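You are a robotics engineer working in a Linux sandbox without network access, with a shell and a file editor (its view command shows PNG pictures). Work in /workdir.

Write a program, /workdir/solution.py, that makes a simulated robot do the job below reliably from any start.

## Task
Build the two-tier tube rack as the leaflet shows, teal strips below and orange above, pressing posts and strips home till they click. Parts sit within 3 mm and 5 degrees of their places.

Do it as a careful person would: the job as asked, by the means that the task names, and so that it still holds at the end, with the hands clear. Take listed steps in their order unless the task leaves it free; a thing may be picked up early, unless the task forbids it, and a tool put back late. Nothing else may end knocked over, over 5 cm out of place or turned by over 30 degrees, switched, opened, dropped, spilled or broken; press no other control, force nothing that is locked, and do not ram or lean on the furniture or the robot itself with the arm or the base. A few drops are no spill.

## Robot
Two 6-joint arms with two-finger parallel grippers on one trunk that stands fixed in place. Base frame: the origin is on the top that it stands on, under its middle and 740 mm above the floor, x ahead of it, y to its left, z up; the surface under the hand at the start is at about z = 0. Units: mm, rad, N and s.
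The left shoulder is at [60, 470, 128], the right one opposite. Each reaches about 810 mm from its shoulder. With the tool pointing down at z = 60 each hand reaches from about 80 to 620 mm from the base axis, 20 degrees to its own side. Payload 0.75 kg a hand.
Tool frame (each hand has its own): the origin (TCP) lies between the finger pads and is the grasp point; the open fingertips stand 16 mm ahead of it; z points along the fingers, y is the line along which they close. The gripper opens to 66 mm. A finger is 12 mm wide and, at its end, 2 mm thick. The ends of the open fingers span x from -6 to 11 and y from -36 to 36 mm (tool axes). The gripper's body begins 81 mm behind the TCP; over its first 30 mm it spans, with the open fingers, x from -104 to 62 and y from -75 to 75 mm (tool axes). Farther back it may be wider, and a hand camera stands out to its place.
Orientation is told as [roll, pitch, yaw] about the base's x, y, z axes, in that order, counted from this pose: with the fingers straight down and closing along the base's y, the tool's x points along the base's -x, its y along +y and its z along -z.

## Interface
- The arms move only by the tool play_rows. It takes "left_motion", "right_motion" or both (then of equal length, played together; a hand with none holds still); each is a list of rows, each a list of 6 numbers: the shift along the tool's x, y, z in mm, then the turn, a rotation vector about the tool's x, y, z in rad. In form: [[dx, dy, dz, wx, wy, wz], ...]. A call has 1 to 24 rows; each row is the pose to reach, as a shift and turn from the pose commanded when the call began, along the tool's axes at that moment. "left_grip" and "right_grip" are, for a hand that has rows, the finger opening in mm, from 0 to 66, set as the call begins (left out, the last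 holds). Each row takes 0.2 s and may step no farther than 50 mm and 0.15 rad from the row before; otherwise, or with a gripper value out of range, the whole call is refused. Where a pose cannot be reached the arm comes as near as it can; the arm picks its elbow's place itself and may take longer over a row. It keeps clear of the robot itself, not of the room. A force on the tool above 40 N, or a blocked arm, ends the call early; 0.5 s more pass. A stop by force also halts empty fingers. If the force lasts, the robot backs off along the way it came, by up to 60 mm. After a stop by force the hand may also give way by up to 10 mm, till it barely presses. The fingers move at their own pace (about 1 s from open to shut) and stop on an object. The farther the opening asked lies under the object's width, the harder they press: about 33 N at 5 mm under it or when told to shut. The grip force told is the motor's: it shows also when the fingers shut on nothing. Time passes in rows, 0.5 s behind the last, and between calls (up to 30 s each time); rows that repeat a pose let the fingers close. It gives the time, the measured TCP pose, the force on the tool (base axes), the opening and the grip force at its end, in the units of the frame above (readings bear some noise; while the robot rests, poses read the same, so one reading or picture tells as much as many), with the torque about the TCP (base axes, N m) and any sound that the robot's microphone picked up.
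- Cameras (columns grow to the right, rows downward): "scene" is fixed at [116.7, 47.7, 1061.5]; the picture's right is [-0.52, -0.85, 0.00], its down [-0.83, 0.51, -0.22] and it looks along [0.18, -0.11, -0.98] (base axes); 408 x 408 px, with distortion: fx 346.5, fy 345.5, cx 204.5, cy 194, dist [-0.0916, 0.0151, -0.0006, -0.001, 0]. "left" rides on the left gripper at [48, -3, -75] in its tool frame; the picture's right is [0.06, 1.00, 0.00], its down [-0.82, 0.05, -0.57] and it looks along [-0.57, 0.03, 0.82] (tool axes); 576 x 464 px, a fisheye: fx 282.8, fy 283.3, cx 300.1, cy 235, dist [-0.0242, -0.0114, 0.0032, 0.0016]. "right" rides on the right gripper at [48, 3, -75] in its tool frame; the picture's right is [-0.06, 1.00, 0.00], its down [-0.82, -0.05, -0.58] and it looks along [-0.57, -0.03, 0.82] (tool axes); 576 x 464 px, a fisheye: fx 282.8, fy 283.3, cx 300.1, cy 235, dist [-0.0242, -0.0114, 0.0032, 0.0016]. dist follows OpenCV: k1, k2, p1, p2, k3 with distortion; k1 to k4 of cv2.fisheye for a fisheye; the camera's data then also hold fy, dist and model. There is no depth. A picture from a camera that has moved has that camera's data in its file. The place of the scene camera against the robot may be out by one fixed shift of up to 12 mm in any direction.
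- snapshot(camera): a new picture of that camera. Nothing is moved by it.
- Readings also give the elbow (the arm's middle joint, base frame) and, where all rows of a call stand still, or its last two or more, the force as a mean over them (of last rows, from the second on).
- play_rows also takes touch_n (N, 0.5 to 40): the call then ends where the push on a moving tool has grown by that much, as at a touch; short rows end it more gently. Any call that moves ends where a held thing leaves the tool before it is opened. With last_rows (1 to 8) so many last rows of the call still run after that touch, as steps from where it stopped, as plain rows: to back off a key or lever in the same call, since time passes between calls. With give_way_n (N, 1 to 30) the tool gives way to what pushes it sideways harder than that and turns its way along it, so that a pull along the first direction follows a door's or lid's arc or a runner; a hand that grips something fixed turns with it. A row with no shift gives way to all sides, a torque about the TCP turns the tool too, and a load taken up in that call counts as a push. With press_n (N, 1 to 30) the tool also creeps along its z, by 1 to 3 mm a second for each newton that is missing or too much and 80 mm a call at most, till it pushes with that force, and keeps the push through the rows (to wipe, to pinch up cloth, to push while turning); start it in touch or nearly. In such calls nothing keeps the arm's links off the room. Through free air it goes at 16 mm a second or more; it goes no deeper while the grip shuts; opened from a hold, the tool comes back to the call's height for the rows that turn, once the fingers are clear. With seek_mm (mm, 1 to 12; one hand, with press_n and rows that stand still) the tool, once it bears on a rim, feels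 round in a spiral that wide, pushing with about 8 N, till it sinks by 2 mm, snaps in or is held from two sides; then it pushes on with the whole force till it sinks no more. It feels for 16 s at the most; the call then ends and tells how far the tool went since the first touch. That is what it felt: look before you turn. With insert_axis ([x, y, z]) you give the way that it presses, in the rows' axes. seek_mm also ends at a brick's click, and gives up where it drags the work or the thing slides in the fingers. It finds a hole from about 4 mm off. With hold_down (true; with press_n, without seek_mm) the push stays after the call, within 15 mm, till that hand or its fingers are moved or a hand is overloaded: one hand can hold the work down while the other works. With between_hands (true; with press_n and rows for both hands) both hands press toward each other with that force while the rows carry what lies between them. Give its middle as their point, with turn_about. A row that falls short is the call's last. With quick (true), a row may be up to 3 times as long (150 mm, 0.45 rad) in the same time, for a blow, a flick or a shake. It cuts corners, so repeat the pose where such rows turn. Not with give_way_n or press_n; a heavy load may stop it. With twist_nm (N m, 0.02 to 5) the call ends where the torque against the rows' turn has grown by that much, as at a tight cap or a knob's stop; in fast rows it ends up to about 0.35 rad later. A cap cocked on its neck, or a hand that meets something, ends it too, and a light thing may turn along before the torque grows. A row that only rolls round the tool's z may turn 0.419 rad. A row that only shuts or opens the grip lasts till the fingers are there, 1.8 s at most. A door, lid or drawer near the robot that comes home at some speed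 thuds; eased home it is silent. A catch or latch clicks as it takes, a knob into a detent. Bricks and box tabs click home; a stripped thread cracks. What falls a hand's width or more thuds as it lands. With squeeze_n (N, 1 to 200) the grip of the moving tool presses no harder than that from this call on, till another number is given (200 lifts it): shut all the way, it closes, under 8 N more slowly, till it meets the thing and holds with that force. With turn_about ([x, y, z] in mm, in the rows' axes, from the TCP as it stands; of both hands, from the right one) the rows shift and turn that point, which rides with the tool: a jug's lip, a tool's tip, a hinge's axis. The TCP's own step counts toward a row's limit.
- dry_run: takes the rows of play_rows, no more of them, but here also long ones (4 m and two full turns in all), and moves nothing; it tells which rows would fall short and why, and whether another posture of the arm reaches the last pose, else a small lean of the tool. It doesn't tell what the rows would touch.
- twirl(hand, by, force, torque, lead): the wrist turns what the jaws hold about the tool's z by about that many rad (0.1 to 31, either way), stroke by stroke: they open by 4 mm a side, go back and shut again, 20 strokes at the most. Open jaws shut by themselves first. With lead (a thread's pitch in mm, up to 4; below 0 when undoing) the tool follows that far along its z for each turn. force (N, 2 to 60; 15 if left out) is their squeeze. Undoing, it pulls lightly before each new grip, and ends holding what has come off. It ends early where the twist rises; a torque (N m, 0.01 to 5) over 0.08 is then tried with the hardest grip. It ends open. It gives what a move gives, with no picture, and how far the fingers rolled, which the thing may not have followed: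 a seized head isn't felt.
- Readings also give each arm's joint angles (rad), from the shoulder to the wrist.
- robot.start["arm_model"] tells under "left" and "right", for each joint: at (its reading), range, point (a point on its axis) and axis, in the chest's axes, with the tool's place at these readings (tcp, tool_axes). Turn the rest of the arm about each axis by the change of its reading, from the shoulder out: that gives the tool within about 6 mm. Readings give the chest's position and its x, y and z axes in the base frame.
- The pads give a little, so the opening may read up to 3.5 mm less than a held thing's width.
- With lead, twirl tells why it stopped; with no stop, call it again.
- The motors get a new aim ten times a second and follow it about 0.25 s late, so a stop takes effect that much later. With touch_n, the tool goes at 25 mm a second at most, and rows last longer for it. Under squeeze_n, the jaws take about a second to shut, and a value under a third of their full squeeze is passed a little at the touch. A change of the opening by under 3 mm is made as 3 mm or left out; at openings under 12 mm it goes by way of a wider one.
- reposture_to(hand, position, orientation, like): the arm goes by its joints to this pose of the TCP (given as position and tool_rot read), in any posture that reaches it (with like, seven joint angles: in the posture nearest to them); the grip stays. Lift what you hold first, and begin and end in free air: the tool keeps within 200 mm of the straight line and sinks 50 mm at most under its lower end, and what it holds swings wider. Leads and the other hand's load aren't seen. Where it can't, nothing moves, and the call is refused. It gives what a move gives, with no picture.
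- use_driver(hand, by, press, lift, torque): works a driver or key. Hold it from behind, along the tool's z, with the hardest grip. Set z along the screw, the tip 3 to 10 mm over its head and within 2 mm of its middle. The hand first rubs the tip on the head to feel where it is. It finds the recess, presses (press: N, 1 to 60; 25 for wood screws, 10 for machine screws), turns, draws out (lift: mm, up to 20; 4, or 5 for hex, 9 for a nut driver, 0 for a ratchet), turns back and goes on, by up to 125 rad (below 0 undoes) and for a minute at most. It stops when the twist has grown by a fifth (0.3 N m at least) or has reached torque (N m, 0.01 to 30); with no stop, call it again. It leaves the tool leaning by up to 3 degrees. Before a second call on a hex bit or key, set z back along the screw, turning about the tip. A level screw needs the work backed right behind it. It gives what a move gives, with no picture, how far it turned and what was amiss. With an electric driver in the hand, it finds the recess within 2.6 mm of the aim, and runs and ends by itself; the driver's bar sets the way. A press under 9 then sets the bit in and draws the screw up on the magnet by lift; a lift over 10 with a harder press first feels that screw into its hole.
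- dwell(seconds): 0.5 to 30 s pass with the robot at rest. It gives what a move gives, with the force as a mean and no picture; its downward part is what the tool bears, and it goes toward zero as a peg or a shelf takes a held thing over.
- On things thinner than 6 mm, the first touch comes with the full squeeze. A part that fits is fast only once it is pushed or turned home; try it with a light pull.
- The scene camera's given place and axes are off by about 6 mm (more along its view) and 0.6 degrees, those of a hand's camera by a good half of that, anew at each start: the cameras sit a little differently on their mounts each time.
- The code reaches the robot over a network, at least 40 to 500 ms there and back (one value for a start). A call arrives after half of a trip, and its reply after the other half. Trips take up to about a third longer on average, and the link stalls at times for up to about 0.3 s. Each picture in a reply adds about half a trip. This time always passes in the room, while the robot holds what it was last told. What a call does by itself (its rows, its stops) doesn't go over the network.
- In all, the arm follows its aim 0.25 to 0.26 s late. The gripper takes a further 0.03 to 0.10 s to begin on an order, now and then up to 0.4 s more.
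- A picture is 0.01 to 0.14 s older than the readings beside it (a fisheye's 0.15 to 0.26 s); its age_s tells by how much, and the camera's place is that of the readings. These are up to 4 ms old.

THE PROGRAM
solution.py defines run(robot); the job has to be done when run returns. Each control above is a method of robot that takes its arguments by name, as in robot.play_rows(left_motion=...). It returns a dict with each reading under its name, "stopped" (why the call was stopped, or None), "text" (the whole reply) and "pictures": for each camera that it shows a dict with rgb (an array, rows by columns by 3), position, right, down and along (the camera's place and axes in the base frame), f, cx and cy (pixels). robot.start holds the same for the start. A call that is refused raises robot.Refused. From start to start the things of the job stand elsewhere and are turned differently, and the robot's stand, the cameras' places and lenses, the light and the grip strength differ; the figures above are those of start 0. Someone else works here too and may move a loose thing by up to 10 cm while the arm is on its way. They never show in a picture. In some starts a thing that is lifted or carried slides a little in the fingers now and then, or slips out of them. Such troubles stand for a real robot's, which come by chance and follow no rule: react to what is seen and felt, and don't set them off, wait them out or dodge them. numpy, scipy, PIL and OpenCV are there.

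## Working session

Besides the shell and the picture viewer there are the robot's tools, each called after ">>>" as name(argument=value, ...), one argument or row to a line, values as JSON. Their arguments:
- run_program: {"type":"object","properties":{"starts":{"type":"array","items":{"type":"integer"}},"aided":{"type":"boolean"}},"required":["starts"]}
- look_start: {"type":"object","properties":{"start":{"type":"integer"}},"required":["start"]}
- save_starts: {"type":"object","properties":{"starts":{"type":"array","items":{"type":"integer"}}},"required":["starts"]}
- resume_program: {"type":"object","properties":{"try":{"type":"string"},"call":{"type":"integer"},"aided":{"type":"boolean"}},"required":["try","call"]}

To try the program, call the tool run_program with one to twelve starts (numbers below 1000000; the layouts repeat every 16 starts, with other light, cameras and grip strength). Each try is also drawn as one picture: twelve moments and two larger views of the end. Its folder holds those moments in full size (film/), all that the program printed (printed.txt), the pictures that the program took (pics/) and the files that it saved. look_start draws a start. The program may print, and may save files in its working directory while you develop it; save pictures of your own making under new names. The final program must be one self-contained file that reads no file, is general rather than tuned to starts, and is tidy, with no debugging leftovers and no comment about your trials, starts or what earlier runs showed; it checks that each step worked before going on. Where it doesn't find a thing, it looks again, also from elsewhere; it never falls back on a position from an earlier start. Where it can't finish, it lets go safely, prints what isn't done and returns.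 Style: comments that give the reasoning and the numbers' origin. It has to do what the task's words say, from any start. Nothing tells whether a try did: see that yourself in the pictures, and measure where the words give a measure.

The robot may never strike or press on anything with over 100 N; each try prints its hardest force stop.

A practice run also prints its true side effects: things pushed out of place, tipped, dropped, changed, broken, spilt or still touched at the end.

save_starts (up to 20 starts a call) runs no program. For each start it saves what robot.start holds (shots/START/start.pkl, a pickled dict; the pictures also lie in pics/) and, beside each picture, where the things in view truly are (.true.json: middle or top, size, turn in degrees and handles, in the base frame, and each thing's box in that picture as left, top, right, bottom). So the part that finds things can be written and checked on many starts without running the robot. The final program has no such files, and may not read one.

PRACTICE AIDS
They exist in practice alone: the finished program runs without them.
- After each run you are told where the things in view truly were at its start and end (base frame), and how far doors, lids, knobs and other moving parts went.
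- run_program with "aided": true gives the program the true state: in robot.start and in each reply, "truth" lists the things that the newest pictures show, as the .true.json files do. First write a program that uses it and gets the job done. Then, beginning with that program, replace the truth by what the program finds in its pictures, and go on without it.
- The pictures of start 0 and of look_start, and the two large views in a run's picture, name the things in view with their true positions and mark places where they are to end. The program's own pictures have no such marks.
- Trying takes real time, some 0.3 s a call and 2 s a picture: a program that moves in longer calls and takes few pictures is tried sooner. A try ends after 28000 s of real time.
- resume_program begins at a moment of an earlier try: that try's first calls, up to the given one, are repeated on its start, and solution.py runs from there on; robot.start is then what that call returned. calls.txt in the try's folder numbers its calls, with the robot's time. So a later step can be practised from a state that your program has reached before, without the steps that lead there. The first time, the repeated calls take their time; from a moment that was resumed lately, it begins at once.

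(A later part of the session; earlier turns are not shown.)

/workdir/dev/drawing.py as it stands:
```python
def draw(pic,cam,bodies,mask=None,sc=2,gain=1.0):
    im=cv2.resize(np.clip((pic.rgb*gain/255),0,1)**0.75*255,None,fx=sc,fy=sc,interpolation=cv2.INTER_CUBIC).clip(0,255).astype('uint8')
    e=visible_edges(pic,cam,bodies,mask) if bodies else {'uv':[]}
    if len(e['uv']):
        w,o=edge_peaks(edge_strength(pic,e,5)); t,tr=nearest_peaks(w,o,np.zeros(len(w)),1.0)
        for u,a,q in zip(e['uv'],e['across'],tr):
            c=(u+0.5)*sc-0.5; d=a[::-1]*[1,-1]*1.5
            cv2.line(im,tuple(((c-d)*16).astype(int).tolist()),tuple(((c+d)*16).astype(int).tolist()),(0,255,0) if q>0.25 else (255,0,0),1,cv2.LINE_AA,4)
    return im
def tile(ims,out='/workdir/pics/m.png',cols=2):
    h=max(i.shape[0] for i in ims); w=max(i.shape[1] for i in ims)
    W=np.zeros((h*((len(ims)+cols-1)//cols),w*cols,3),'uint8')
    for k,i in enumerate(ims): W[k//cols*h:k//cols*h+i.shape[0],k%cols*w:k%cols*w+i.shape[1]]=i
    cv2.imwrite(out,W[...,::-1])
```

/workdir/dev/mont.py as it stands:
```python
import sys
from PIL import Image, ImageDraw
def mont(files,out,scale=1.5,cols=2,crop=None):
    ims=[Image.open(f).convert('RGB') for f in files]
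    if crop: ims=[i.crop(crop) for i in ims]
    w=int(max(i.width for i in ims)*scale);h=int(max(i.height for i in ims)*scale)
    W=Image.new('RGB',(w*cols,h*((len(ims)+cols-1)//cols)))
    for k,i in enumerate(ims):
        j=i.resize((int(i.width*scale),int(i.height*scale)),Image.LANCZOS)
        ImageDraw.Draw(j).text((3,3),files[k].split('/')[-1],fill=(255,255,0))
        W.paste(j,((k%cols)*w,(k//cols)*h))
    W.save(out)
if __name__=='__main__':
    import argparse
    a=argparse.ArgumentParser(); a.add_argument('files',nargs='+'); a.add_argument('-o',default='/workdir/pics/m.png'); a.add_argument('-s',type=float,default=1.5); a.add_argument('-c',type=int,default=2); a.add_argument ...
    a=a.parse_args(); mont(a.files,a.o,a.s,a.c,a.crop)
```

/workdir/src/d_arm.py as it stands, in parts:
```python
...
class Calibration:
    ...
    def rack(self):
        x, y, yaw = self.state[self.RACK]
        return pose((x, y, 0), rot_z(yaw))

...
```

>>> run_program(
  starts=[7,8,11,33,36,0,2,6],
  aided=true,
)

```text
start 7: the program ran to its end; ended at 1260 s after 920 calls; force stops 0; side effects: none; picture: runs/018_start7/film.png
truly, at the start (base frame, mm): white rack base middle [369.0, -54.0, 20.0], turned -86.0 degrees; long bright tube middle [170.0, 181.0, 10.0], turned -130.0 degrees; long bright tube middle [279.0, 220.0, 22.0], turned -85.0 degrees; long bright tube middle [310.0, 222.0, 22.0], turned -85.0 degrees; long bright tube middle [341.0, 225.0, 22.0], turned -85.0 degrees; long bright tube middle [372.0, 227.0, 22.0], turned -85.0 degrees; long bright tube middle [200.0, -192.0, 6.0], turned -77.0 degrees; long bright tube middle [186.0, -453.0, 6.0], turned 80.0 degrees; long bright tube middle [310.0, -320.0, 22.0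], turned -90.0 degrees; long bright tube middle [588.0, -447.0, 14.0], turned -52.0 degrees; long bright tube middle [372.0, -320.0, 22.0], turned -90.0 degrees; black side rail middle [474.0, 206.0, 17.0], turned -24.0 degrees; black side rail middle [430.0, -310.0, 17.0], turned 0.0 degrees; short bright post middle [255.0, -481.0, 71.0], turned 89.0 degrees; short bright post middle [301.0, -482.0, 71.0], turned 89.0 degrees; short bright post middle [347.0, -483.0, 71.0], turned 89.0 degrees
truly, at the end (base frame, mm): white rack base middle [369.0, -51.0, 20.0], turned -86.0 degrees; long bright tube middle [341.0, -54.0, 24.0], turned -86.0 degrees; long bright tube middle [314.0, -55.0, 136.0], turned 94.0 degrees; long bright tube middle [370.0, -51.0, 136.0], turned -86.0 degrees; long bright tube middle [341.0, -52.0, 136.0], turned -86.0 degrees; long bright tube middle [314.0, -56.0, 24.0], turned 94.0 degrees; long bright tube middle [398.0, -48.0, 24.0], turned 94.0 degrees; long bright tube middle [426.0, -46.0, 136.0], turned -86.0 degrees; long bright tube middle [425.0, -47.0, 24.0], turned -86.0 degrees; long bright tube middle [369.0, -50.0, 24.0], turned -86.0 degrees; long bright tube middle [397.0, -48.0, 136.0], turned -86.0 degrees; black side rail middle [362.0, 54.0, 135.0], turned -86.0 degrees; black side rail middle [377.0, -156.0, 135.0], turned 94.0 degrees; short bright post middle [290.0, -162.0, 71.0], turned -19.0 degrees; short bright post middle [463.0, -150.0, 71.0], turned -118.0 degrees; short bright post middle [275.0, 48.0, 71.0], turned -31.0 degrees
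The rack is built.

start 8: the program ran to its end; ended at 1179 s after 839 calls; force stops 0; side effects: none; picture: runs/018_start8/film.png
truly, at the start (base frame, mm): white rack base middle [355.0, -60.0, 20.0], turned -88.0 degrees; long bright tube middle [151.0, -23.0, 6.0], turned -128.0 degrees; long bright tube middle [521.0, 264.0, 6.0], turned 126.0 degrees; long bright tube middle [112.0, 175.0, 10.0], turned -127.0 degrees; long bright tube middle [275.0, 263.0, 22.0], turned -71.0 degrees; long bright tube middle [304.0, 273.0, 22.0], turned -71.0 degrees; long bright tube middle [248.0, -320.0, 22.0], turned -90.0 degrees; long bright tube middle [200.0, -418.0, 6.0], turned -95.0 degrees; long bright tube middle [524.0, -337.0, 18.0], turned 78.0 degrees; long bright tube middle [341.0, -320.0, 22.0], turned -90.0 degrees; long bright tube middle [372.0, -320.0, 22.0], turned -90.0 degrees; black side rail middle [392.0, 230.0, 17.0], turned 1.0 degrees; black side rail middle [436.0, -346.0, 17.0], turned -4.0 degrees; short bright post middle [374.0, -546.0, 71.0], turned 103.0 degrees; short bright post middle [418.0, -536.0, 71.0], turned 103.0 degrees; short bright post middle [508.0, -514.0, 71.0], turned 103.0 degrees
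truly, at the end (base frame, mm): white rack base middle [356.0, -60.0, 20.0], turned -88.0 degrees; long bright tube middle [383.0, -58.0, 24.0], turned 92.0 degrees; long bright tube middle [300.0, -63.0, 24.0], turned -88.0 degrees; long bright tube middle [327.0, -62.0, 24.0], turned -88.0 degrees; long bright tube middle [328.0, -61.0, 136.0], turned 93.0 degrees; long bright tube middle [300.0, -63.0, 136.0], turned -88.0 degrees; long bright tube middle [412.0, -59.0, 24.0], turned 92.0 degrees; long bright tube middle [384.0, -59.0, 136.0], turned 92.0 degrees; long bright tube middle [355.0, -59.0, 24.0], turned -88.0 degrees; long bright tube middle [411.0, -59.0, 136.0], turned -88.0 degrees; long bright tube middle [356.0, -61.0, 137.0], turned 92.0 degrees; black side rail middle [351.0, 45.0, 135.0], turned -88.0 degrees; black side rail middle [360.0, -165.0, 135.0], turned 92.0 degrees; short bright post middle [438.0, 48.0, 71.0], turned 170.0 degrees; short bright post middle [264.0, 41.0, 71.0], turned -58.0 degrees; short bright post middle [273.0, -169.0, 71.0], turned -17.0 degrees
The rack is built.

start 11: the program ran to its end; ended at 1464 s after 1056 calls; force stops 0; side effects: none; picture: runs/018_start11/film.png
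truly, at the start (base frame, mm): white rack base middle [351.0, -10.0, 20.0], turned -92.0 degrees; long bright tube middle [384.0, 269.0, 22.0], turned -97.0 degrees; long bright tube middle [293.0, 295.0, 22.0], turned -97.0 degrees; long bright tube middle [323.0, 291.0, 22.0], turned -97.0 degrees; long bright tube middle [354.0, 287.0, 22.0], turned -97.0 degrees; long bright tube middle [552.0, 156.0, 6.0], turned -88.0 degrees; long bright tube middle [259.0, -267.0, 22.0], turned -92.0 degrees; long bright tube middle [290.0, -269.0, 22.0], turned -92.0 degrees; long bright tube middle [321.0, -270.0, 22.0], turned -92.0 degrees; long bright tube middle [203.0, -305.0, 6.0], turned -95.0 degrees; long bright tube middle [534.0, -152.0, 13.0], turned 100.0 degrees; black side rail middle [107.0, 206.0, 17.0], turned 158.0 degrees; black side rail middle [430.0, -260.0, 17.0], turned 0.0 degrees; short bright post middle [364.0, -453.0, 71.0], turned 66.0 degrees; short bright post middle [406.0, -472.0, 71.0], turned 66.0 degrees; short bright post middle [448.0, -491.0, 71.0], turned 66.0 degrees
truly, at the end (base frame, mm): white rack base middle [351.0, -10.0, 20.0], turned -92.0 degrees; long bright tube middle [379.0, -10.0, 24.0], turned 88.0 degrees; long bright tube middle [323.0, -9.0, 136.0], turned 88.0 degrees; long bright tube middle [351.0, -9.0, 136.0], turned -92.0 degrees; long bright tube middle [295.0, -7.0, 24.0], turned 88.0 degrees; long bright tube middle [295.0, -7.0, 136.0], turned -92.0 degrees; long bright tube middle [351.0, -9.0, 24.0], turned -92.0 degrees; long bright tube middle [323.0, -9.0, 24.0], turned 88.0 degrees; long bright tube middle [407.0, -11.0, 136.0], turned -92.0 degrees; long bright tube middle [379.0, -11.0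, 136.0], turned 88.0 degrees; long bright tube middle [407.0, -13.0, 24.0], turned 88.0 degrees; black side rail middle [355.0, 95.0, 135.0], turned -92.0 degrees; black side rail middle [347.0, -114.0, 135.0], turned 88.0 degrees; short bright post middle [434.0, -118.0, 71.0], turned 1.0 degrees; short bright post middle [260.0, -112.0, 71.0], turned -46.0 degrees; short bright post middle [268.0, 98.0, 71.0], turned 155.0 degrees
The rack is built.

start 33: the program ran to its end; ended at 2065 s after 1556 calls; force stops 0; side effects: none; picture: runs/018_start33/film.png
truly, at the start (base frame, mm): white rack base middle [401.0, 17.0, 20.0], turned -92.0 degrees; long bright tube middle [247.0, 319.0, 22.0], turned -90.0 degrees; long bright tube middle [278.0, 319.0, 22.0], turned -90.0 degrees; long bright tube middle [149.0, 206.0, 6.0], turned 113.0 degrees; long bright tube middle [340.0, 319.0, 22.0], turned -90.0 degrees; long bright tube middle [371.0, 319.0, 22.0], turned -90.0 degrees; long bright tube middle [157.0, -16.0, 6.0], turned -40.0 degrees; long bright tube middle [185.0, -384.0, 6.0], turned -84.0 degrees; long bright tube middle [259.0, -240.0, 6.0], turned 94.0 degrees; long bright tube middle [380.0, -278.0, 22.0], turned -85.0 degrees; long bright tube middle [411.0, -275.0, 22.0], turned -85.0 degrees; black side rail middle [430.0, 286.0, 17.0], turned 3.0 degrees; black side rail middle [610.0, -270.0, 17.0], turned -89.0 degrees; short bright post middle [299.0, -493.0, 71.0], turned 115.0 degrees; short bright post middle [340.0, -474.0, 71.0], turned 115.0 degrees; short bright post middle [382.0, -454.0, 71.0], turned 115.0 degrees
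truly, at the end (base frame, mm): white rack base middle [400.0, 16.0, 20.0], turned -92.0 degrees; long bright tube middle [428.0, 16.0, 24.0], turned -91.0 degrees; long bright tube middle [373.0, 9.0, 143.0], turned -91.0 degrees; long bright tube middle [372.0, 18.0, 24.0], turned -92.0 degrees; long bright tube middle [344.0, 19.0, 136.0], turned -92.0 degrees; long bright tube middle [400.0, 16.0, 136.0], turned 88.0 degrees; long bright tube middle [457.0, 15.0, 24.0], turned 88.0 degrees; long bright tube middle [456.0, 13.0, 136.0], turned 88.0 degrees; long bright tube middle [428.0, 16.0, 136.0], turned -92.0 degrees; long bright tube middle [344.0, 19.0, 24.0], turned -92.0 degrees; long bright tube middle [400.0, 15.0, 24.0], turned 88.0 degrees; black side rail middle [403.0, 121.0, 135.0], turned -92.0 degrees; black side rail middle [397.0, -89.0, 135.0], turned 88.0 degrees; short bright post middle [310.0, -86.0, 71.0], turned -6.0 degrees; short bright post middle [484.0, -91.0, 71.0], turned -53.0 degrees; short bright post middle [490.0, 119.0, 71.0], turned -133.0 degrees
Not done: a orange strip could not be put in (a orange strip is no longer where it was). Not built in: 1 x orange strip.

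start 36: the program ran to its end; ended at 1322 s after 911 calls; force stops 0; side effects: none; picture: runs/018_start36/film.png
truly, at the start (base frame, mm): white rack base middle [373.0, -13.0, 20.0], turned -87.0 degrees; long bright tube middle [126.0, 247.0, 6.0], turned 42.0 degrees; long bright tube middle [256.0, 292.0, 22.0], turned -110.0 degrees; long bright tube middle [285.0, 281.0, 22.0], turned -110.0 degrees; long bright tube middle [315.0, 271.0, 22.0], turned -110.0 degrees; long bright tube middle [526.0, 343.0, 14.0], turned 67.0 degrees; long bright tube middle [81.0, -200.0, 9.0], turned -43.0 degrees; long bright tube middle [166.0, -14.0, 6.0], turned 135.0 degrees; long bright tube middle [325.0, -519.0, 6.0], turned 7.0 degrees; long bright tube middle [262.0, -276.0, 22.0], turned -103.0 degrees; long bright tube middle [478.0, -288.0, 14.0], turned -180.0 degrees; black side rail middle [426.0, 308.0, 17.0], turned 2.0 degrees; black side rail middle [550.0, -463.0, 17.0], turned -146.0 degrees; short bright post middle [307.0, -426.0, 71.0], turned 85.0 degrees; short bright post middle [352.0, -430.0, 71.0], turned 85.0 degrees; short bright post middle [398.0, -434.0, 71.0], turned 85.0 degrees
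truly, at the end (base frame, mm): white rack base middle [373.0, -13.0, 20.0], turned -87.0 degrees; long bright tube middle [373.0, -13.0, 24.0], turned 93.0 degrees; long bright tube middle [374.0, -13.0, 136.0], turned -87.0 degrees; long bright tube middle [401.0, -11.0, 136.0], turned -87.0 degrees; long bright tube middle [318.0, -16.0, 136.0], turned -87.0 degrees; long bright tube middle [345.0, -14.0, 24.0], turned 93.0 degrees; long bright tube middle [429.0, -9.0, 24.0], turned -87.0 degrees; long bright tube middle [402.0, -10.0, 24.0], turned 93.0 degrees; long bright tube middle [430.0, -11.0, 136.0], turned -87.0 degrees; long bright tube middle [346.0, -14.0, 137.0], turned 93.0 degrees; long bright tube middle [318.0, -17.0, 24.0], turned 93.0 degrees; black side rail middle [368.0, 92.0, 135.0], turned -87.0 degrees; black side rail middle [379.0, -118.0, 135.0], turned 93.0 degrees; short bright post middle [466.0, -113.0, 71.0], turned 144.0 degrees; short bright post middle [281.0, 87.0, 71.0], turned 0.0 degrees; short bright post middle [292.0, -122.0, 71.0], turned 134.0 degrees
The rack is built.

start 0: the program ran to its end; ended at 1173 s after 831 calls; force stops 0; side effects: none; picture: runs/018_start0/film.png
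truly, at the start (base frame, mm): white rack base middle [405.0, -16.0, 20.0], turned 175.0 degrees; long bright tube middle [161.0, 139.0, 6.0], turned -90.0 degrees; long bright tube middle [580.0, 317.0, 20.0], turned 147.0 degrees; long bright tube middle [313.0, 252.0, 22.0], turned -89.0 degrees; long bright tube middle [344.0, 252.0, 22.0], turned -89.0 degrees; long bright tube middle [375.0, 253.0, 22.0], turned -89.0 degrees; long bright tube middle [254.0, -261.0, 22.0], turned -92.0 degrees; long bright tube middle [285.0, -262.0, 22.0], turned -92.0 degrees; long bright tube middle [316.0, -263.0, 22.0], turned -92.0 degrees; long bright tube middle [585.0, -353.0, 6.0], turned -84.0 degrees; long bright tube middle [151.0, -215.0, 6.0], turned -97.0 degrees; black side rail middle [431.0, 222.0, 17.0], turned 3.0 degrees; black side rail middle [430.0, -260.0, 17.0], turned 0.0 degrees; short bright post middle [256.0, -415.0, 71.0], turned 91.0 degrees; short bright post middle [302.0, -415.0, 71.0], turned 91.0 degrees; short bright post middle [347.0, -414.0, 71.0], turned 91.0 degrees
truly, at the end (base frame, mm): white rack base middle [405.0, -16.0, 20.0], turned 176.0 degrees; long bright tube middle [406.0, -15.0, 136.0], turned 176.0 degrees; long bright tube middle [410.0, 40.0, 24.0], turned 176.0 degrees; long bright tube middle [407.0, 13.0, 136.0], turned -4.0 degrees; long bright tube middle [403.0, -43.0, 137.0], turned -4.0 degrees; long bright tube middle [411.0, 40.0, 136.0], turned 176.0 degrees; long bright tube middle [408.0, 13.0, 24.0], turned 176.0 degrees; long bright tube middle [401.0, -72.0, 136.0], turned 176.0 degrees; long bright tube middle [404.0, -15.0, 24.0], turned -4.0 degrees; long bright tube middle [402.0,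 -71.0, 24.0], turned 176.0 degrees; long bright tube middle [403.0, -44.0, 24.0], turned 176.0 degrees; black side rail middle [301.0, -8.0, 135.0], turned -4.0 degrees; black side rail middle [510.0, -23.0, 135.0], turned 176.0 degrees; short bright post middle [516.0, 63.0, 71.0], turned -158.0 degrees; short bright post middle [503.0, -110.0, 71.0], turned 42.0 degrees; short bright post middle [294.0, -94.0, 71.0], turned 41.0 degrees
The rack is built.

start 2: the program ran to its end; ended at 2848 s after 2624 calls; force stops 0; side effects: none; picture: runs/018_start2/film.png
truly, at the start (base frame, mm): white rack base middle [420.0, 5.0, 20.0], turned -93.0 degrees; long bright tube middle [229.0, 233.0, 22.0], turned -88.0 degrees; long bright tube middle [166.0, 128.0, 6.0], turned 93.0 degrees; long bright tube middle [318.0, 327.0, 21.0], turned -85.0 degrees; long bright tube middle [257.0, 306.0, 22.0], turned 92.0 degrees; long bright tube middle [513.0, 319.0, 6.0], turned 92.0 degrees; long bright tube middle [61.0, -233.0, 10.0], turned 164.0 degrees; long bright tube middle [193.0, -249.0, 22.0], turned -85.0 degrees; long bright tube middle [217.0, -7.0, 6.0], turned -90.0 degrees; long bright tube middle [255.0, -243.0, 22.0], turned -85.0 degrees; long bright tube middle [531.0, -268.0, 19.0], turned -93.0 degrees; black side rail middle [421.0, 264.0, 17.0], turned 6.0 degrees; black side rail middle [413.0, -251.0, 17.0], turned 10.0 degrees; short bright post middle [327.0, -415.0, 71.0], turned 52.0 degrees; short bright post middle [364.0, -443.0, 71.0], turned 52.0 degrees; short bright post middle [400.0, -472.0, 71.0], turned 52.0 degrees
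truly, at the end (base frame, mm): white rack base middle [420.0, 4.0, 20.0], turned -93.0 degrees; long bright tube middle [392.0, 7.0, 24.0], turned -93.0 degrees; long bright tube middle [364.0, 6.0, 136.0], turned -93.0 degrees; long bright tube middle [448.0, 2.0, 24.0], turned -93.0 degrees; long bright tube middle [427.0, 3.0, 144.0], turned 83.0 degrees; long bright tube middle [392.0, 4.0, 136.0], turned 87.0 degrees; long bright tube middle [364.0, 8.0, 24.0], turned -93.0 degrees; long bright tube middle [476.0, 0.0, 136.0], turned 87.0 degrees; long bright tube middle [476.0, 2.0, 24.0], turned -93.0 degrees; long bright tube middle [448.0, 2.0, 136.0], turned -93.0 degrees; long bright tube middle [420.0, 4.0, 24.0], turned -93.0 degrees; black side rail middle [425.0, 109.0, 135.0], turned -93.0 degrees; black side rail middle [415.0, -101.0, 135.0], turned 87.0 degrees; short bright post middle [338.0, 113.0, 71.0], turned -133.0 degrees; short bright post middle [328.0, -96.0, 71.0], turned -70.0 degrees; teal locking strip middle [425.0, 109.0, 39.0], turned 87.0 degrees
Not done: a orange strip could not be put in (a orange strip does not go in). Not built in: 1 x orange strip.

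start 6: the program ran to its end; ended at 513 s after 270 calls; force stops 10, the hardest at 40 N; side effects: none; picture: runs/018_start6/film.png
truly, at the start (base frame, mm): white rack base middle [390.0, -97.0, 20.0], turned -95.0 degrees; long bright tube middle [248.0, 170.0, 22.0], turned -90.0 degrees; long bright tube middle [194.0, 189.0, 6.0], turned 103.0 degrees; long bright tube middle [310.0, 170.0, 22.0], turned -90.0 degrees; long bright tube middle [341.0, 170.0, 22.0], turned -90.0 degrees; long bright tube middle [516.0, 258.0, 6.0], turned 92.0 degrees; long bright tube middle [153.0, -97.0, 6.0], turned 123.0 degrees; long bright tube middle [470.0, -566.0, 11.0], turned -97.0 degrees; long bright tube middle [263.0, -358.0, 22.0], turned -86.0 degrees; long bright tube middle [111.0, -294.0, 6.0], turned 37.0 degrees; long bright tube middle [519.0, -476.0, 6.0], turned 87.0 degrees; black side rail middle [428.0, 210.0, 17.0], turned -2.0 degrees; black side rail middle [395.0, -386.0, 17.0], turned 8.0 degrees; short bright post middle [219.0, -540.0, 71.0], turned 91.0 degrees; short bright post middle [265.0, -539.0, 71.0], turned 91.0 degrees; short bright post middle [311.0, -538.0, 71.0], turned 91.0 degrees
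truly, at the end (base frame, mm): white rack base middle [390.0, -97.0, 20.0], turned -95.0 degrees; long bright tube middle [248.0, 170.0, 22.0], turned -90.0 degrees; long bright tube middle [194.0, 189.0, 6.0], turned 103.0 degrees; long bright tube middle [310.0, 170.0, 22.0], turned -90.0 degrees; long bright tube middle [341.0, 170.0, 22.0], turned -90.0 degrees; long bright tube middle [516.0, 258.0, 6.0], turned 92.0 degrees; long bright tube middle [390.0, -96.0, 24.0], turned 85.0 degrees; long bright tube middle [446.0, -101.0, 24.0], turned -95.0 degrees; long bright tube middle [418.0, -98.0, 24.0], turned -95.0 degrees; long bright tube middle [334.0, -91.0, 24.0], turned 85.0 degrees; long bright tube middle [362.0, -94.0, 24.0], turned 85.0 degrees; black side rail middle [428.0, 210.0, 17.0], turned -2.0 degrees; black side rail middle [395.0, -386.0, 17.0], turned 8.0 degrees; short bright post middle [219.0, -540.0, 71.0], turned 91.0 degrees; short bright post middle [265.0, -539.0, 71.0], turned 91.0 degrees; short bright post middle [311.0, -538.0, 71.0], turned 91.0 degrees
Not done: a teal strip could not be put in (stopped in row 11 (right hand): the force on the tool passed its limit at 40 N (the readings are from after the stop); the commanded pose is now the measured one). Not built in: 5 x tube, 4 x post, 1 x teal strip, 2 x orange strip, 2 x rail.
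```

```bash
cd /workdir; for s in 7 8 11 36 0 33 2 6; do echo "== $s"; grep -E "SETBACK|#STOP|FAILED|CRASH|relay|SLID|end cpu" runs/018_start$s/debug.txt | cut -c1-150 | awk '{k=$2" "$3" "$4" "$5" "$6" "$7" "$8; if(k==p){n++; next} if(n)print "   (+"n")"; n=0; p=k; print}' | head -30; done
```

```text
== 7
811   relay False 10.4 right [427.3 -50.9 135.6]
843 SETBACK a orange strip is no longer where it was
920 end cpu 71 MB 261
== 8
247     load SLID (91, 0.44, 31, array([ 0. , -0. , -0.4, -0.1, -0.1,  0. ])) (91, 0.65, 44, array([-0.1, -0. , -2.2, -0.2,  0. , -0. ]))
749 SETBACK the fingers did not get down beside the part
839 end cpu 76 MB 263
== 11
548 SETBACK a rail is no longer where it was
761 SETBACK a rail does not go in
954   relay False 17.0 right [406.1 -16.1 135.6]
1022 SETBACK a orange strip is no longer where it was
1056 end cpu 77 MB 262
== 36
104 SETBACK a tube is no longer where it was
459 SETBACK a post is no longer where it was
759 SETBACK a tube is not in its seat
776     load SLID (73, 0.38, 11, array([ 0.1,  0. , -0.1,  0. ,  0. ,  0. ])) (73, 0.63, 16, array([ 1.7,  0. , -5.7,  0. , -2.5, -0. ]))
911 end cpu 72 MB 263
== 0
158     load SLID (70, 0.51, 9, array([-0.,  0., -0.,  0.,  0.,  0.])) (68, 0.69, 17, array([-1. , -0. , -0.3, -0. ,  1.9, -0. ]))
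172 SETBACK a tube is not in its seat
198   relay False 13.2 left [415.   14.5  23.6]
526   relay True 7.0 right [ 130. -120.    0.]
536   #STOP stopped in row 4 (right hand): the held thing left the tool; the commanded pose is now the measured one ['stopped in row 4 (right hand): t
536 SETBACK stopped in row 4 (right hand): the held thing left the tool; the commanded pose is now the measured one
541   relay False 18.0 right [517.4 -19.8 118. ]
543 SETBACK a rail is no longer where it was
549   relay False 18.0 right [517.4 -19.8 118. ]
597     load SLID (66, 0.39, 5, array([ 0.1,  0. ,  0.5,  0. , -0.6, -0.1])) (66, 0.7, 11, array([ 0.2,  0.1,  1.1, -0. , -2.3, -0.1]))
773   relay True 12.4 right [ 550. -400.    0.]
831 end cpu 75 MB 262
== 33
404 SETBACK a teal strip does not go in
769     load SLID (96, 0.51, 38, array([ 1. ,  0.1, -1.7,  0.3, -1.7, -0. ])) (93, 0.68, 50, array([ 2.6,  0.1, -1.6,  0.1, -4.5, -0.1]))
1071     load SLID (87, 0.41, 30, array([ 0.4,  0. ,  0.4,  0. , -1.1,  0. ])) (88, 0.77, 49, array([ 1. ,  0. ,  0.1,  0. , -5.3,  0.1]))
1108 SETBACK a orange strip does not go in
1120 SETBACK a orange strip is no longer where it was
   (+5)
1433   relay True 3.2 left [200.  40.   0.]
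1436 SETBACK a orange strip is no longer where it was
   (+1)
1498   relay True 29.1 left [200. -40.   0.]
1500 SETBACK a orange strip is no longer where it was
   (+1)
1554 FAILED a orange strip could not be put in (a orange strip is no longer where it was)
1556 end cpu 168 MB 264
== 2
94 SETBACK the fingers did not close on the part
760 SETBACK a tube is not in its seat
858 SETBACK a tube is no longer where it was
892 SETBACK a orange strip is no longer where it was
   (+1)
1111 SETBACK a orange strip does not go in
   (+8)
2612 FAILED a orange strip could not be put in (a orange strip does not go in)
2624 end cpu 127 MB 264
== 6
109     load SLID (69, 0.42, 8, array([-0.1,  0. , -0. ,  0. , -0. ,  0. ])) (70, 0.61, 14, array([ 0.1,  0.1,  0.4,  0. , -5.6, -0.1]))
181 SETBACK a teal strip is no longer where it was
227   relay False 27.2 right [ 383.1 -198.2   30.5]
231   #STOP stopped in row 13 (right hand): the force on the tool passed its limit at 40 N (the readings are from after the stop); the commanded pose 
231 SETBACK stopped in row 13 (right hand): the force on the tool passed its limit at 40 N (the readings are from after the stop); the commanded pose 
232   relay False 27.4 right [ 383.1 -198.2   30.5]
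235   #STOP stopped in row 15 (right hand): the force on the tool passed its limit at 40 N (the readings are from after the stop); the commanded pose 
235 SETBACK stopped in row 15 (right hand): the force on the tool passed its limit at 40 N (the readings are from after the stop); the commanded pose 
236   relay False 27.4 right [ 383.1 -198.2   30.5]
239   #STOP stopped in row 13 (right hand): the force on the tool passed its limit at 40 N (the readings are from after the stop); the commanded pose 
239 SETBACK stopped in row 13 (right hand): the force on the tool passed its limit at 40 N (the readings are from after the stop); the commanded pose 
240   relay False 28.0 right [ 383.1 -198.2   30.5]
244   #STOP stopped in row 14 (right hand): the force on the tool passed its limit at 40 N (the readings are from after the stop); the commanded pose 
244 SETBACK stopped in row 14 (right hand): the force on the tool passed its limit at 40 N (the readings are from after the stop); the commanded pose 
245   relay False 28.0 right [ 383.1 -198.2   30.5]
249   #STOP stopped in row 14 (right hand): the force on the tool passed its limit at 40 N (the readings are from after the stop); the commanded pose 
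249 SETBACK stopped in row 14 (right hand): the force on the tool passed its limit at 40 N (the readings are from after the stop); the commanded pose 
250   relay False 28.9 right [ 383.1 -198.2   30.5]
253   #STOP stopped in row 12 (right hand): the force on the tool passed its limit at 40 N (the readings are from after the stop); the commanded pose 
253 SETBACK stopped in row 12 (right hand): the force on the tool passed its limit at 40 N (the readings are from after the stop); the commanded pose 
254   relay False 30.2 right [ 383.1 -198.2   30.5]
257   #STOP stopped in row 19 (right hand): the force on the tool passed its limit at 40 N (the readings are from after the stop); the commanded pose 
257 SETBACK stopped in row 19 (right hand): the force on the tool passed its limit at 40 N (the readings are from after the stop); the commanded pose 
258   relay False 30.3 right [ 383.1 -198.2   30.5]
261   #STOP stopped in row 17 (right hand): the force on the tool passed its limit at 40 N (the readings are from after the stop); the commanded pose 
261 SETBACK stopped in row 17 (right hand): the force on the tool passed its limit at 40 N (the readings are from after the stop); the commanded pose 
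262   relay False 30.4 right [ 383.1 -198.2   30.5]
265   #STOP stopped in row 14 (right hand): the force on the tool passed its limit at 40 N (the readings are from after the stop); the commanded pose 
265 SETBACK stopped in row 14 (right hand): the force on the tool passed its limit at 40 N (the readings are from after the stop); the commanded pose 
266   relay False 30.4 right [ 383.1 -198.2   30.5]
```

```bash
cd /workdir; grep -nE "^[0-9]+ (tube|orange|teal|checkpoint|SETBACK)|check |tube down" runs/018_start33/debug.txt | awk -F: '{ $1=""; print}' | sed -n '1,200p' | awk '$1>700 && $1<1130' | cut -c1-190; echo; grep -E "^[0-9]+ (tube|orange|teal|checkpoint|SETBACK)|check |tube down" runs/018_start2/debug.txt | awk '$1>600 && $1<1130' | cut -c1-190
```

```text
 724 checkpoint 3 cpu 60
 755     check 121 0.83 [-0.9 -0.2 -0.8] [-0.3 -0.2  0.9]
 797     check 115 0.86 [ 0.1 -0.3  0.8] [ 0.7 -0.3 -0.3]
 797 checkpoint 4 cpu 63
 797 tube [1.1 1.5 1.8 4.6 2. ] left [375.3 313.3  22.2] cost 1.4 seat [  0.    0.  135.6] grasp [-0.2  0.  -1. ] [24.6  0.   7.1]
 821     tube down 1.7 24.0 [-0.2  0.5  0.5] [-0.2  1.1  3.7] [-3.6  3.9  2.6]
 825     check 104 0.82 [ 0.4 -0.5  0.4] [ 0.4 -0.7 -1.3]
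 825 tube [0.8 1.8 4.6 2. ] left [344.6 313.4  22.7] cost 0.8 seat [  0.   56.  135.6] grasp [-0.2  0.  -1. ] [4.6 0.  7.1]
 849     tube down 1.0 5.0 [-0.1 -0.6  0.5] [-0.1  0.1  1.5] [-7.8 10.6  1.6]
 853     check 100 0.81 [-0.4 -1.5  5.1] [-0.4 -1.6  1.1]
 853 tube [2.9 5.2 2. ] right [ 177.  -387.1    6.1] cost 2.0 seat [  0.  -56.  135.6] grasp [-0.5  0.  -0.9] [29.3  0.   9.5]
 877     tube down 2.1 30.0 [-0.9  0.8  1.4] [-0.9  0.2  3.4] [-3.4 -3.2  4.1]
 881     check 104 0.76 [-0.2 -0.4  1.5] [-0.3 -0.7 -1.7]
 881 tube [3.9 7.1] left [282.  314.8  16.3] cost 3.9 seat [  0.   28.  135.6] grasp [-0.2  0.  -1. ] [ 5.3  0.  10.9]
 904     tube down 1.2 5.0 [ 0.9 -0.7  0.2] [ 0.9 -1.5  2.3] [ 3.5 -2.9  6.2]
 908     check 98 0.71 [-1.2  0.7  2.8] [-1.3  0.5 -3.1]
 908 tube [6.9] right [ 254.5 -244.     6.5] cost 6.9 seat [  0.  -28.  135.6] grasp [-0.2  0.  -1. ] [70.3  0.  10.9]
 931     tube down 0.4 71.0 [ 1.   0.2 -0. ] [1.  0.  2.5] [ -8.4 -10.6   2.9]
 935     check 92 0.84 [-0.1 -1.5 -1. ] [-0.1 -1.6  1.3]
 935 checkpoint 5 cpu 70
 935 orange strip [0.2 1.8] right [ 581.1 -409.8   -0.6] cost 0.2 seat [-105.     0.   142.5] grasp [ 0.  0. -1.] [ 3.3  0.  24.7]
 1108 SETBACK a orange strip does not go in
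 1118 orange strip [1.8 0.4] right [199.6 122.4  -0.6] cost 1.0 seat [-105.     0.   142.5] grasp [-0.3  0.  -0.9] [ 8.6  0.  24.3]
 1120 SETBACK a orange strip is no longer where it was

634 checkpoint 3 cpu 57
674     check 133 0.87 [-1.  -0.4  0.6] [-0.9 -0.4  0. ]
705     check 133 0.77 [-0.3 -0.1  0. ] [ 0.1 -0.1  0.7]
705 checkpoint 4 cpu 59
705 tube [1.6 1.8 0.6 3.9 1. ] left [160.  128.5   6.2] cost 0.6 seat [  0.   56.  135.6] grasp [-0.2  0.  -1. ] [ 5.3  0.  10.9]
729     tube down -0.1 4.0 [ 1.   0.3 -1.2] [1.  1.4 1.2] [-2.8  4.7  4.9]
733     check 101 0.76 [ 0.9 -1.  -0.3] [ 0.9 -0.5 -0.1]
733 tube [2.  2.2 3.9 1.3] right [ 252.1 -243.    22.6] cost 2.0 seat [  0.    0.  135.6] grasp [ 0.3  0.  -0.9] [-21.1   0.   12.7]
754     tube down 0.5 0.0 [ 0.9 -0.7 -0. ] [ 1.  -0.9  1. ] [-3.3 -3.7  5. ]
758     check 114 0.6 [-0.5 -0.6  9. ] [-0.6  0.5  0.8]
760     check 113 0.62 [-0.3  0.2  7.9] [-0.4 -1.3  0.5]
760 SETBACK a tube is not in its seat
761 tube [ 2.6  4.3  2.1 -1.5] right [415.    6.2 139.8] cost 6.5 seat [  0.  -28.  135.6] grasp [-0.5  0.  -0.9] [30.1  0.  10.9]
785     tube down 0.3 29.0 [-0.8  1.1 -0.8] [-0.8  0.8  2.2] [-9.6 -7.7  2.3]
789     check 104 0.8 [-0.1 -0.6  0.8] [-0.1 -0.2 -1.6]
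789 tube [3.9 5.8 2.2] left [510.3 322.    6. ] cost 2.2 seat [  0.   28.  135.6] grasp [ 0.3  0.  -0.9] [-21.1   0.   12.7]
811     tube down -0.5 -21.0 [-1.1  1.1 -1.1] [-1.1  0.1 -0.1] [-7.7  8.   2.2]
815     check 96 0.72 [ 0.  -0.7 -0. ] [-0.  -1.8  3.9]
815 tube [4.7 6.1] right [ 189.8 -248.9   22. ] cost 5.0 seat [  0.  -56.  135.6] grasp [-0.5  0.  -0.9] [29.3  0.   9.5]
838     tube down 4.8 29.0 [ 4.8 -1.3  2.8] [ 4.7 -1.5  8.4] [5.1 4.2 8.2]
849     tube down -0.8 29.0 [ 1.5 -1.1 -0.3] [ 1.5 -0.9 -1.7] [-11.9 -11.1   4.2]
853     check 96 0.82 [ 0.6 -1.4 -2.3] [ 0.6 -0.9  0.1]
853 tube [6.4] left [248.8 297.1   5. ] cost 6.4 seat [  0.    0.  135.6] grasp [-0.3  0.  -0.9] [47.3  0.  10.4]
858 SETBACK a tube is no longer where it was
863 tube [4.9] left [252.  303.8   8.3] cost 4.9 seat [  0.    0.  135.6] grasp [-0.2  0.  -1. ] [45.3  0.  10.9]
885     tube down 2.8 -22.0 [ 3.9 -5.7  1.1] [ 3.9 -5.7  4. ] [-10.3  12.8   3.4]
889     check 114 0.44 [-0.5  0.4  0.1] [-0.5 -1.1  5. ]
889 checkpoint 5 cpu 70
889 orange strip [0.2 0.2] left [533.2 230.3   0.2] cost 0.2 seat [105.    0.  142.5] grasp [ 0.  0. -1.] [ 3.3  0.  24.7]
892 SETBACK a orange strip is no longer where it was
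897 orange strip [0.2 0.2] left [532.3 231.5  -0.1] cost 0.2 seat [105.    0.  142.5] grasp [ 0.  0. -1.] [ 3.3  0.  24.7]
901 SETBACK a orange strip is no longer where it was
906 orange strip [0.2 0.4] right [ 526.9 -227.    -0. ] cost 0.2 seat [-105.     0.   142.5] grasp [ 0.  0. -1.] [ 3.3  0.  24.7]
944 orange strip [0.4] left [532.8 231.4  -0.1] cost 0.4 seat [105.    0.  142.5] grasp [-0.2  0.  -1. ] [ 6.   0.  24.8]
1111 SETBACK a orange strip does not go in
1122 orange strip [0.4] left [235.3 -80.5   0.7] cost 0.4 seat [105.    0.  142.5] grasp [ 0.2  0.  -1. ] [ 0.5  0.  25.9]
```

View /workdir/runs/018_start33/film.png

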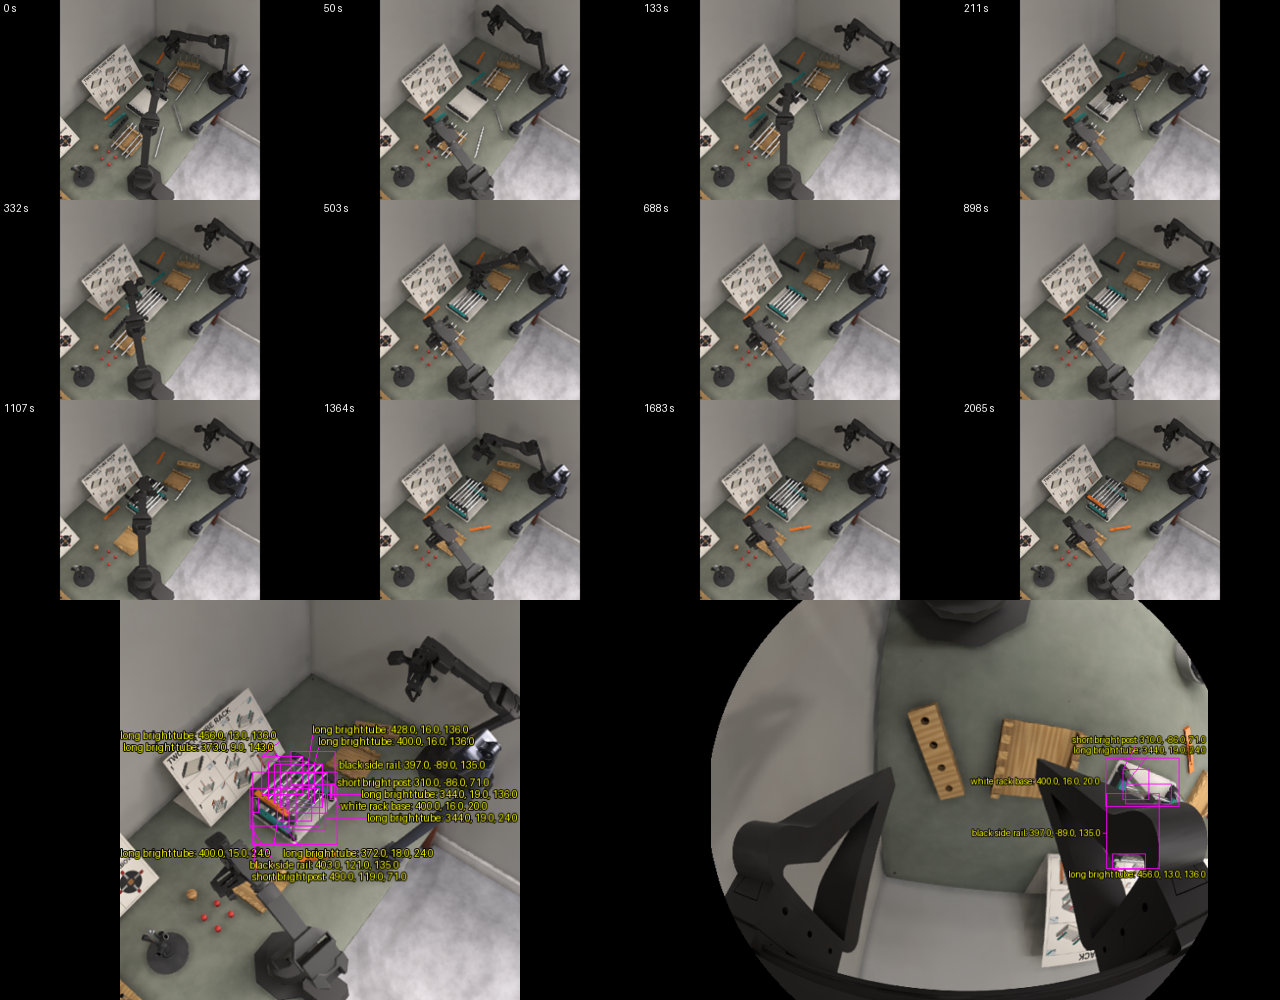

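```bash
cd /workdir; cat dev/env.py | head -60; cat dev/a5.py; cat > dev/tt.py <<'E'
# python3 dev/tt.py RUN a b : upper tubes' true pose in the rack's axes, whenever it changes
import sys,pickle,numpy as np
run,a,b=sys.argv[1],int(sys.argv[2]),int(sys.argv[3])
f=open(f'/workdir/runs/{run}/log.pkl','rb'); n=-1; rack=None; last=None
while True:
    try: name,kw,r=pickle.load(f)
    except EOFError: break
    n+=1
    T=r.get('truth') or []
    if isinstance(T,dict): T=[t for v in T.values() for t in v]
    for t in T:
        if 'rack base' in t['name']: rack=t
    if not(a<=n<=b) or name!='snapshot' or rack is None: continue
    c=np.array(rack['centre']); y=np.radians(rack['yaw']); R=np.array([[np.cos(y),np.sin(y),0],[-np.sin(y),np.cos(y),0],[0,0,1]])
    out=[]
    for t in T:
        if 'tube' in t['name'] and t['centre'][2]>float(sys.argv[4] if len(sys.argv)>4 else 100):
            p=R@(np.array(t['centre'])-c*[1,1,0]); out.append((round(p[1],1),round(p[0],1),round(p[2],1),round((t['yaw']-rack['yaw']+90)%180-90,1),np.round(t.get('foot_top_z'),0).tolist()))
    print(n,*[f"({o[1]} {o[0]} {o[2]} {o[3]}° {o[4]})" for o in sorted(out) if abs(o[2]-135.7)>1.2 or abs(o[1])>2 or abs(o[3])>1])
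E
python3 dev/tt.py 018_start33 900 960; python3 dev/tt.py 018_start2 735 790;  python3 dev/tt.py 018_start2 865 900
```

```text
import glob,pickle,sys,json,time
for _f in sorted(glob.glob('/workdir/src/*.py')): exec(compile(open(_f).read(),_f,'exec'))
np.set_printoptions(precision=2,suppress=True,linewidth=170)
exec(open('/workdir/dev/drawing.py').read())
def load_log(run):
    L=[]
    with open(run+'/log.pkl','rb') as f:
        while True:
            try: L.append(pickle.load(f))
            except Exception: break
    return L
def unpack(p):
    p=dict(p); p['rgb']=cv2.imdecode(p['rgb'],1); return p
class _U(pickle.Unpickler):
    def persistent_load(s,n): return None if n=='robot' else globals()[n]
def load_state(run,k): return _U(open(f'/workdir/runs/{run}/state{k}.pkl','rb')).load()[0]
exec(open('/workdir/dev/env.py').read())
L=load_log('runs/'+sys.argv[1]); a,b=map(int,sys.argv[2:4])
for i in range(a,min(b+1,len(L))):
    n,kw,r=L[i]; s='left' if 'left_motion' in kw or 'left' in (kw.get('camera'),kw.get('hand')) else 'right'
    if n=='snapshot': print(i,'snap'); continue
    print(i,n[:4],s[0],len(kw.get(s+'_motion',[])),np.round(r.get(s+'_position')).astype(int),np.array(r[s+'_joint angles'])[[0,1,3,4,5,6]],np.round(r.get(s+'_ft_force')).astype(int),r.get(s+'_grip_width'),(r['stopped'] or '')[8:70],[l[:60] for l in r['text'].split('\n') if 'heard' in l or 'leant' in l or 'touch' in l or 'reach' in l])
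908 (-1.0 -56.1 137.0 0.0° [130.0, 143.0]) (3.9 -26.9 143.0 1.0° [129.0, 158.0])
911 (-1.0 -56.1 137.0 0.0° [130.0, 143.0]) (3.9 -26.9 143.0 1.0° [129.0, 158.0])
913 (-1.0 -56.1 137.0 0.0° [130.0, 143.0]) (3.9 -26.9 143.0 1.0° [129.0, 158.0])
915 (-1.0 -56.1 137.0 0.0° [130.0, 143.0]) (3.9 -26.9 143.0 1.0° [129.0, 158.0])
922 (-23.7 -95.9 332.0 3.0° [303.0, 360.0]) (-1.0 -56.1 137.0 0.0° [130.0, 143.0]) (3.9 -26.9 143.0 1.0° [129.0, 158.0])
924 (-1.0 -56.1 137.0 0.0° [130.0, 143.0]) (3.9 -26.9 143.0 1.0° [129.0, 158.0]) (-0.0 30.0 161.0 0.0° [154.0, 168.0])
935 (-1.0 -56.1 137.0 0.0° [130.0, 143.0]) (3.9 -26.9 143.0 1.0° [129.0, 158.0])
937 (-1.0 -56.1 137.0 0.0° [130.0, 143.0]) (3.9 -26.9 143.0 1.0° [129.0, 158.0])
939 (-1.0 -56.1 137.0 0.0° [130.0, 143.0]) (3.9 -26.9 143.0 1.0° [129.0, 158.0])
945 (-1.0 -56.1 137.0 0.0° [130.0, 143.0]) (3.9 -26.9 143.0 1.0° [129.0, 158.0])
947 (-1.0 -56.1 137.0 0.0° [130.0, 143.0]) (3.9 -26.9 143.0 1.0° [129.0, 158.0])
949 (-1.0 -56.1 137.0 0.0° [130.0, 143.0]) (3.9 -26.9 143.0 1.0° [129.0, 158.0])
957 (-1.0 -56.1 137.0 0.0° [130.0, 143.0]) (3.9 -26.9 143.0 1.0° [128.0, 158.0])
736
738
740
746 (104.3 -40.6 319.0 -1.0° [303.0, 334.0])
748 (-1.1 0.9 163.0 0.0° [156.0, 170.0])
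758
760
764
766
768
776 (-14.3 5.3 201.0 0.0° [192.0, 210.0])
778 (-0.4 27.0 164.0 0.0° [158.0, 171.0])
789
866
868
871
877 (-105.3 3.5 337.0 -2.0° [315.0, 359.0])
879 (8.0 0.4 168.0 1.0° [162.0, 175.0])
889 (1.7 5.1 144.0 -2.0° [130.0, 157.0])
892 (1.7 5.1 144.0 -2.0° [130.0, 157.0])
895 (1.7 5.1 144.0 -2.0° [130.0, 157.0])
897 (1.7 5.1 144.0 -2.0° [130.0, 157.0])
899 (1.7 5.1 144.0 -2.0° [130.0, 157.0])
```

```bash
cd /workdir; awk '$1>=881 && $1<=908' runs/018_start33/debug.txt | cut -c1-220; python3 dev/tt.py 018_start33 890 908;  python3 dev/mont.py runs/018_start33/fit0908_0.jpg runs/018_start2/fit0758_0.jpg runs/018_start2/fit0889_0.jpg runs/018_start33/fit0897_1.jpg -s 0.8 -c 2 -o pics/m.png; ls runs/018_start33/fit08[89]*
```

```text
881     rack 597 0.81 0.73 [ 0.1 -1.6  0.4]
881     check 104 0.76 [-0.2 -0.4  1.5] [-0.3 -0.7 -1.7]
881 tube [3.9 7.1] left [282.  314.8  16.3] cost 3.9 seat [  0.   28.  135.6] grasp [-0.2  0.  -1. ] [ 5.3  0.  10.9]
884     refit 0.94 104 0.77 [-3.2  4.8 -0.5] [278.8 319.6  15.7] [0.1 0. ]
886     refit 0.83 102 0.52 [-0.4 -0.9 -0.3] [278.4 318.7  15.4] [ 0. -0.]
889     refit 0.88 87 0.74 [-0.1  0.3  0.1] [278.3 319.   15.5] [ 0.1 -0. ]
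891     at grasp [-0.7 -0.1  0.1] [ 0.5 -2.4  3.3] 24.2
892     closed 10.8 27.2 [0.5 0.7 0. ]
895     rack 357 0.75 0.71 [ 0.  -1.8  0.9]
895     load  (71, 0.77, 19, array([ 1.1,  0.1,  1.9,  0. , -1.2, -0.6])) (71, 0.76, 19, array([-1.2,  0.1,  4.5,  0. , -0.6, -0.5]))
897     rack 162 0.83 0.8 [-0.2  0.1  0.2]
897     load  (71, 0.76, 21, array([-0. ,  0. ,  0.2,  0. , -0. ,  0. ])) (71, 0.76, 21, array([-0.9, -0. ,  1.6, -0. ,  0.4,  0. ]))
899     tube 1.0 [-5.3 -0.4  0.3] [-4.6 -1.  17.1] [  9.  -11.8   2.3]
900     tube 1.0 [2.1 0.7 2.8] [ 2.8  0.5 20.3] [ 10.8 -13.6   1.8]
901     tube 1.0 [2.2 0.5 4.1] [ 2.2 -0.1  6.1] [-9.5 13.3 -4. ]
902         sink 0.7 3.6 -0.6
903         sink 3.0 3.6 -0.8
904         sink 0.2 3.6 6.2
904     tube down 1.2 5.0 [ 0.9 -0.7  0.2] [ 0.9 -1.5  2.3] [ 3.5 -2.9  6.2]
908     rack 473 0.77 0.74 [-0.3  1.   0.5]
908     check 98 0.71 [-1.2  0.7  2.8] [-1.3  0.5 -3.1]
908 tube [6.9] right [ 254.5 -244.     6.5] cost 6.9 seat [  0.  -28.  135.6] grasp [-0.2  0.  -1. ] [70.3  0.  10.9]
895 (-1.0 -56.1 137.0 0.0° [130.0, 143.0]) (-106.8 21.3 345.0 -1.0° [309.0, 381.0])
897 (-1.0 -56.1 137.0 0.0° [130.0, 143.0]) (5.0 -28.8 166.0 0.0° [156.0, 175.0])
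908 (-1.0 -56.1 137.0 0.0° [130.0, 143.0]) (3.9 -26.9 143.0 1.0° [129.0, 158.0])
runs/018_start33/fit0881_0.jpg
runs/018_start33/fit0884_0.jpg
runs/018_start33/fit0886_0.jpg
runs/018_start33/fit0889_0.jpg
runs/018_start33/fit0895_0.jpg
runs/018_start33/fit0895_1.jpg
runs/018_start33/fit0895_2.jpg
runs/018_start33/fit0897_0.jpg
runs/018_start33/fit0897_1.jpg
runs/018_start33/fit0897_2.jpg
```

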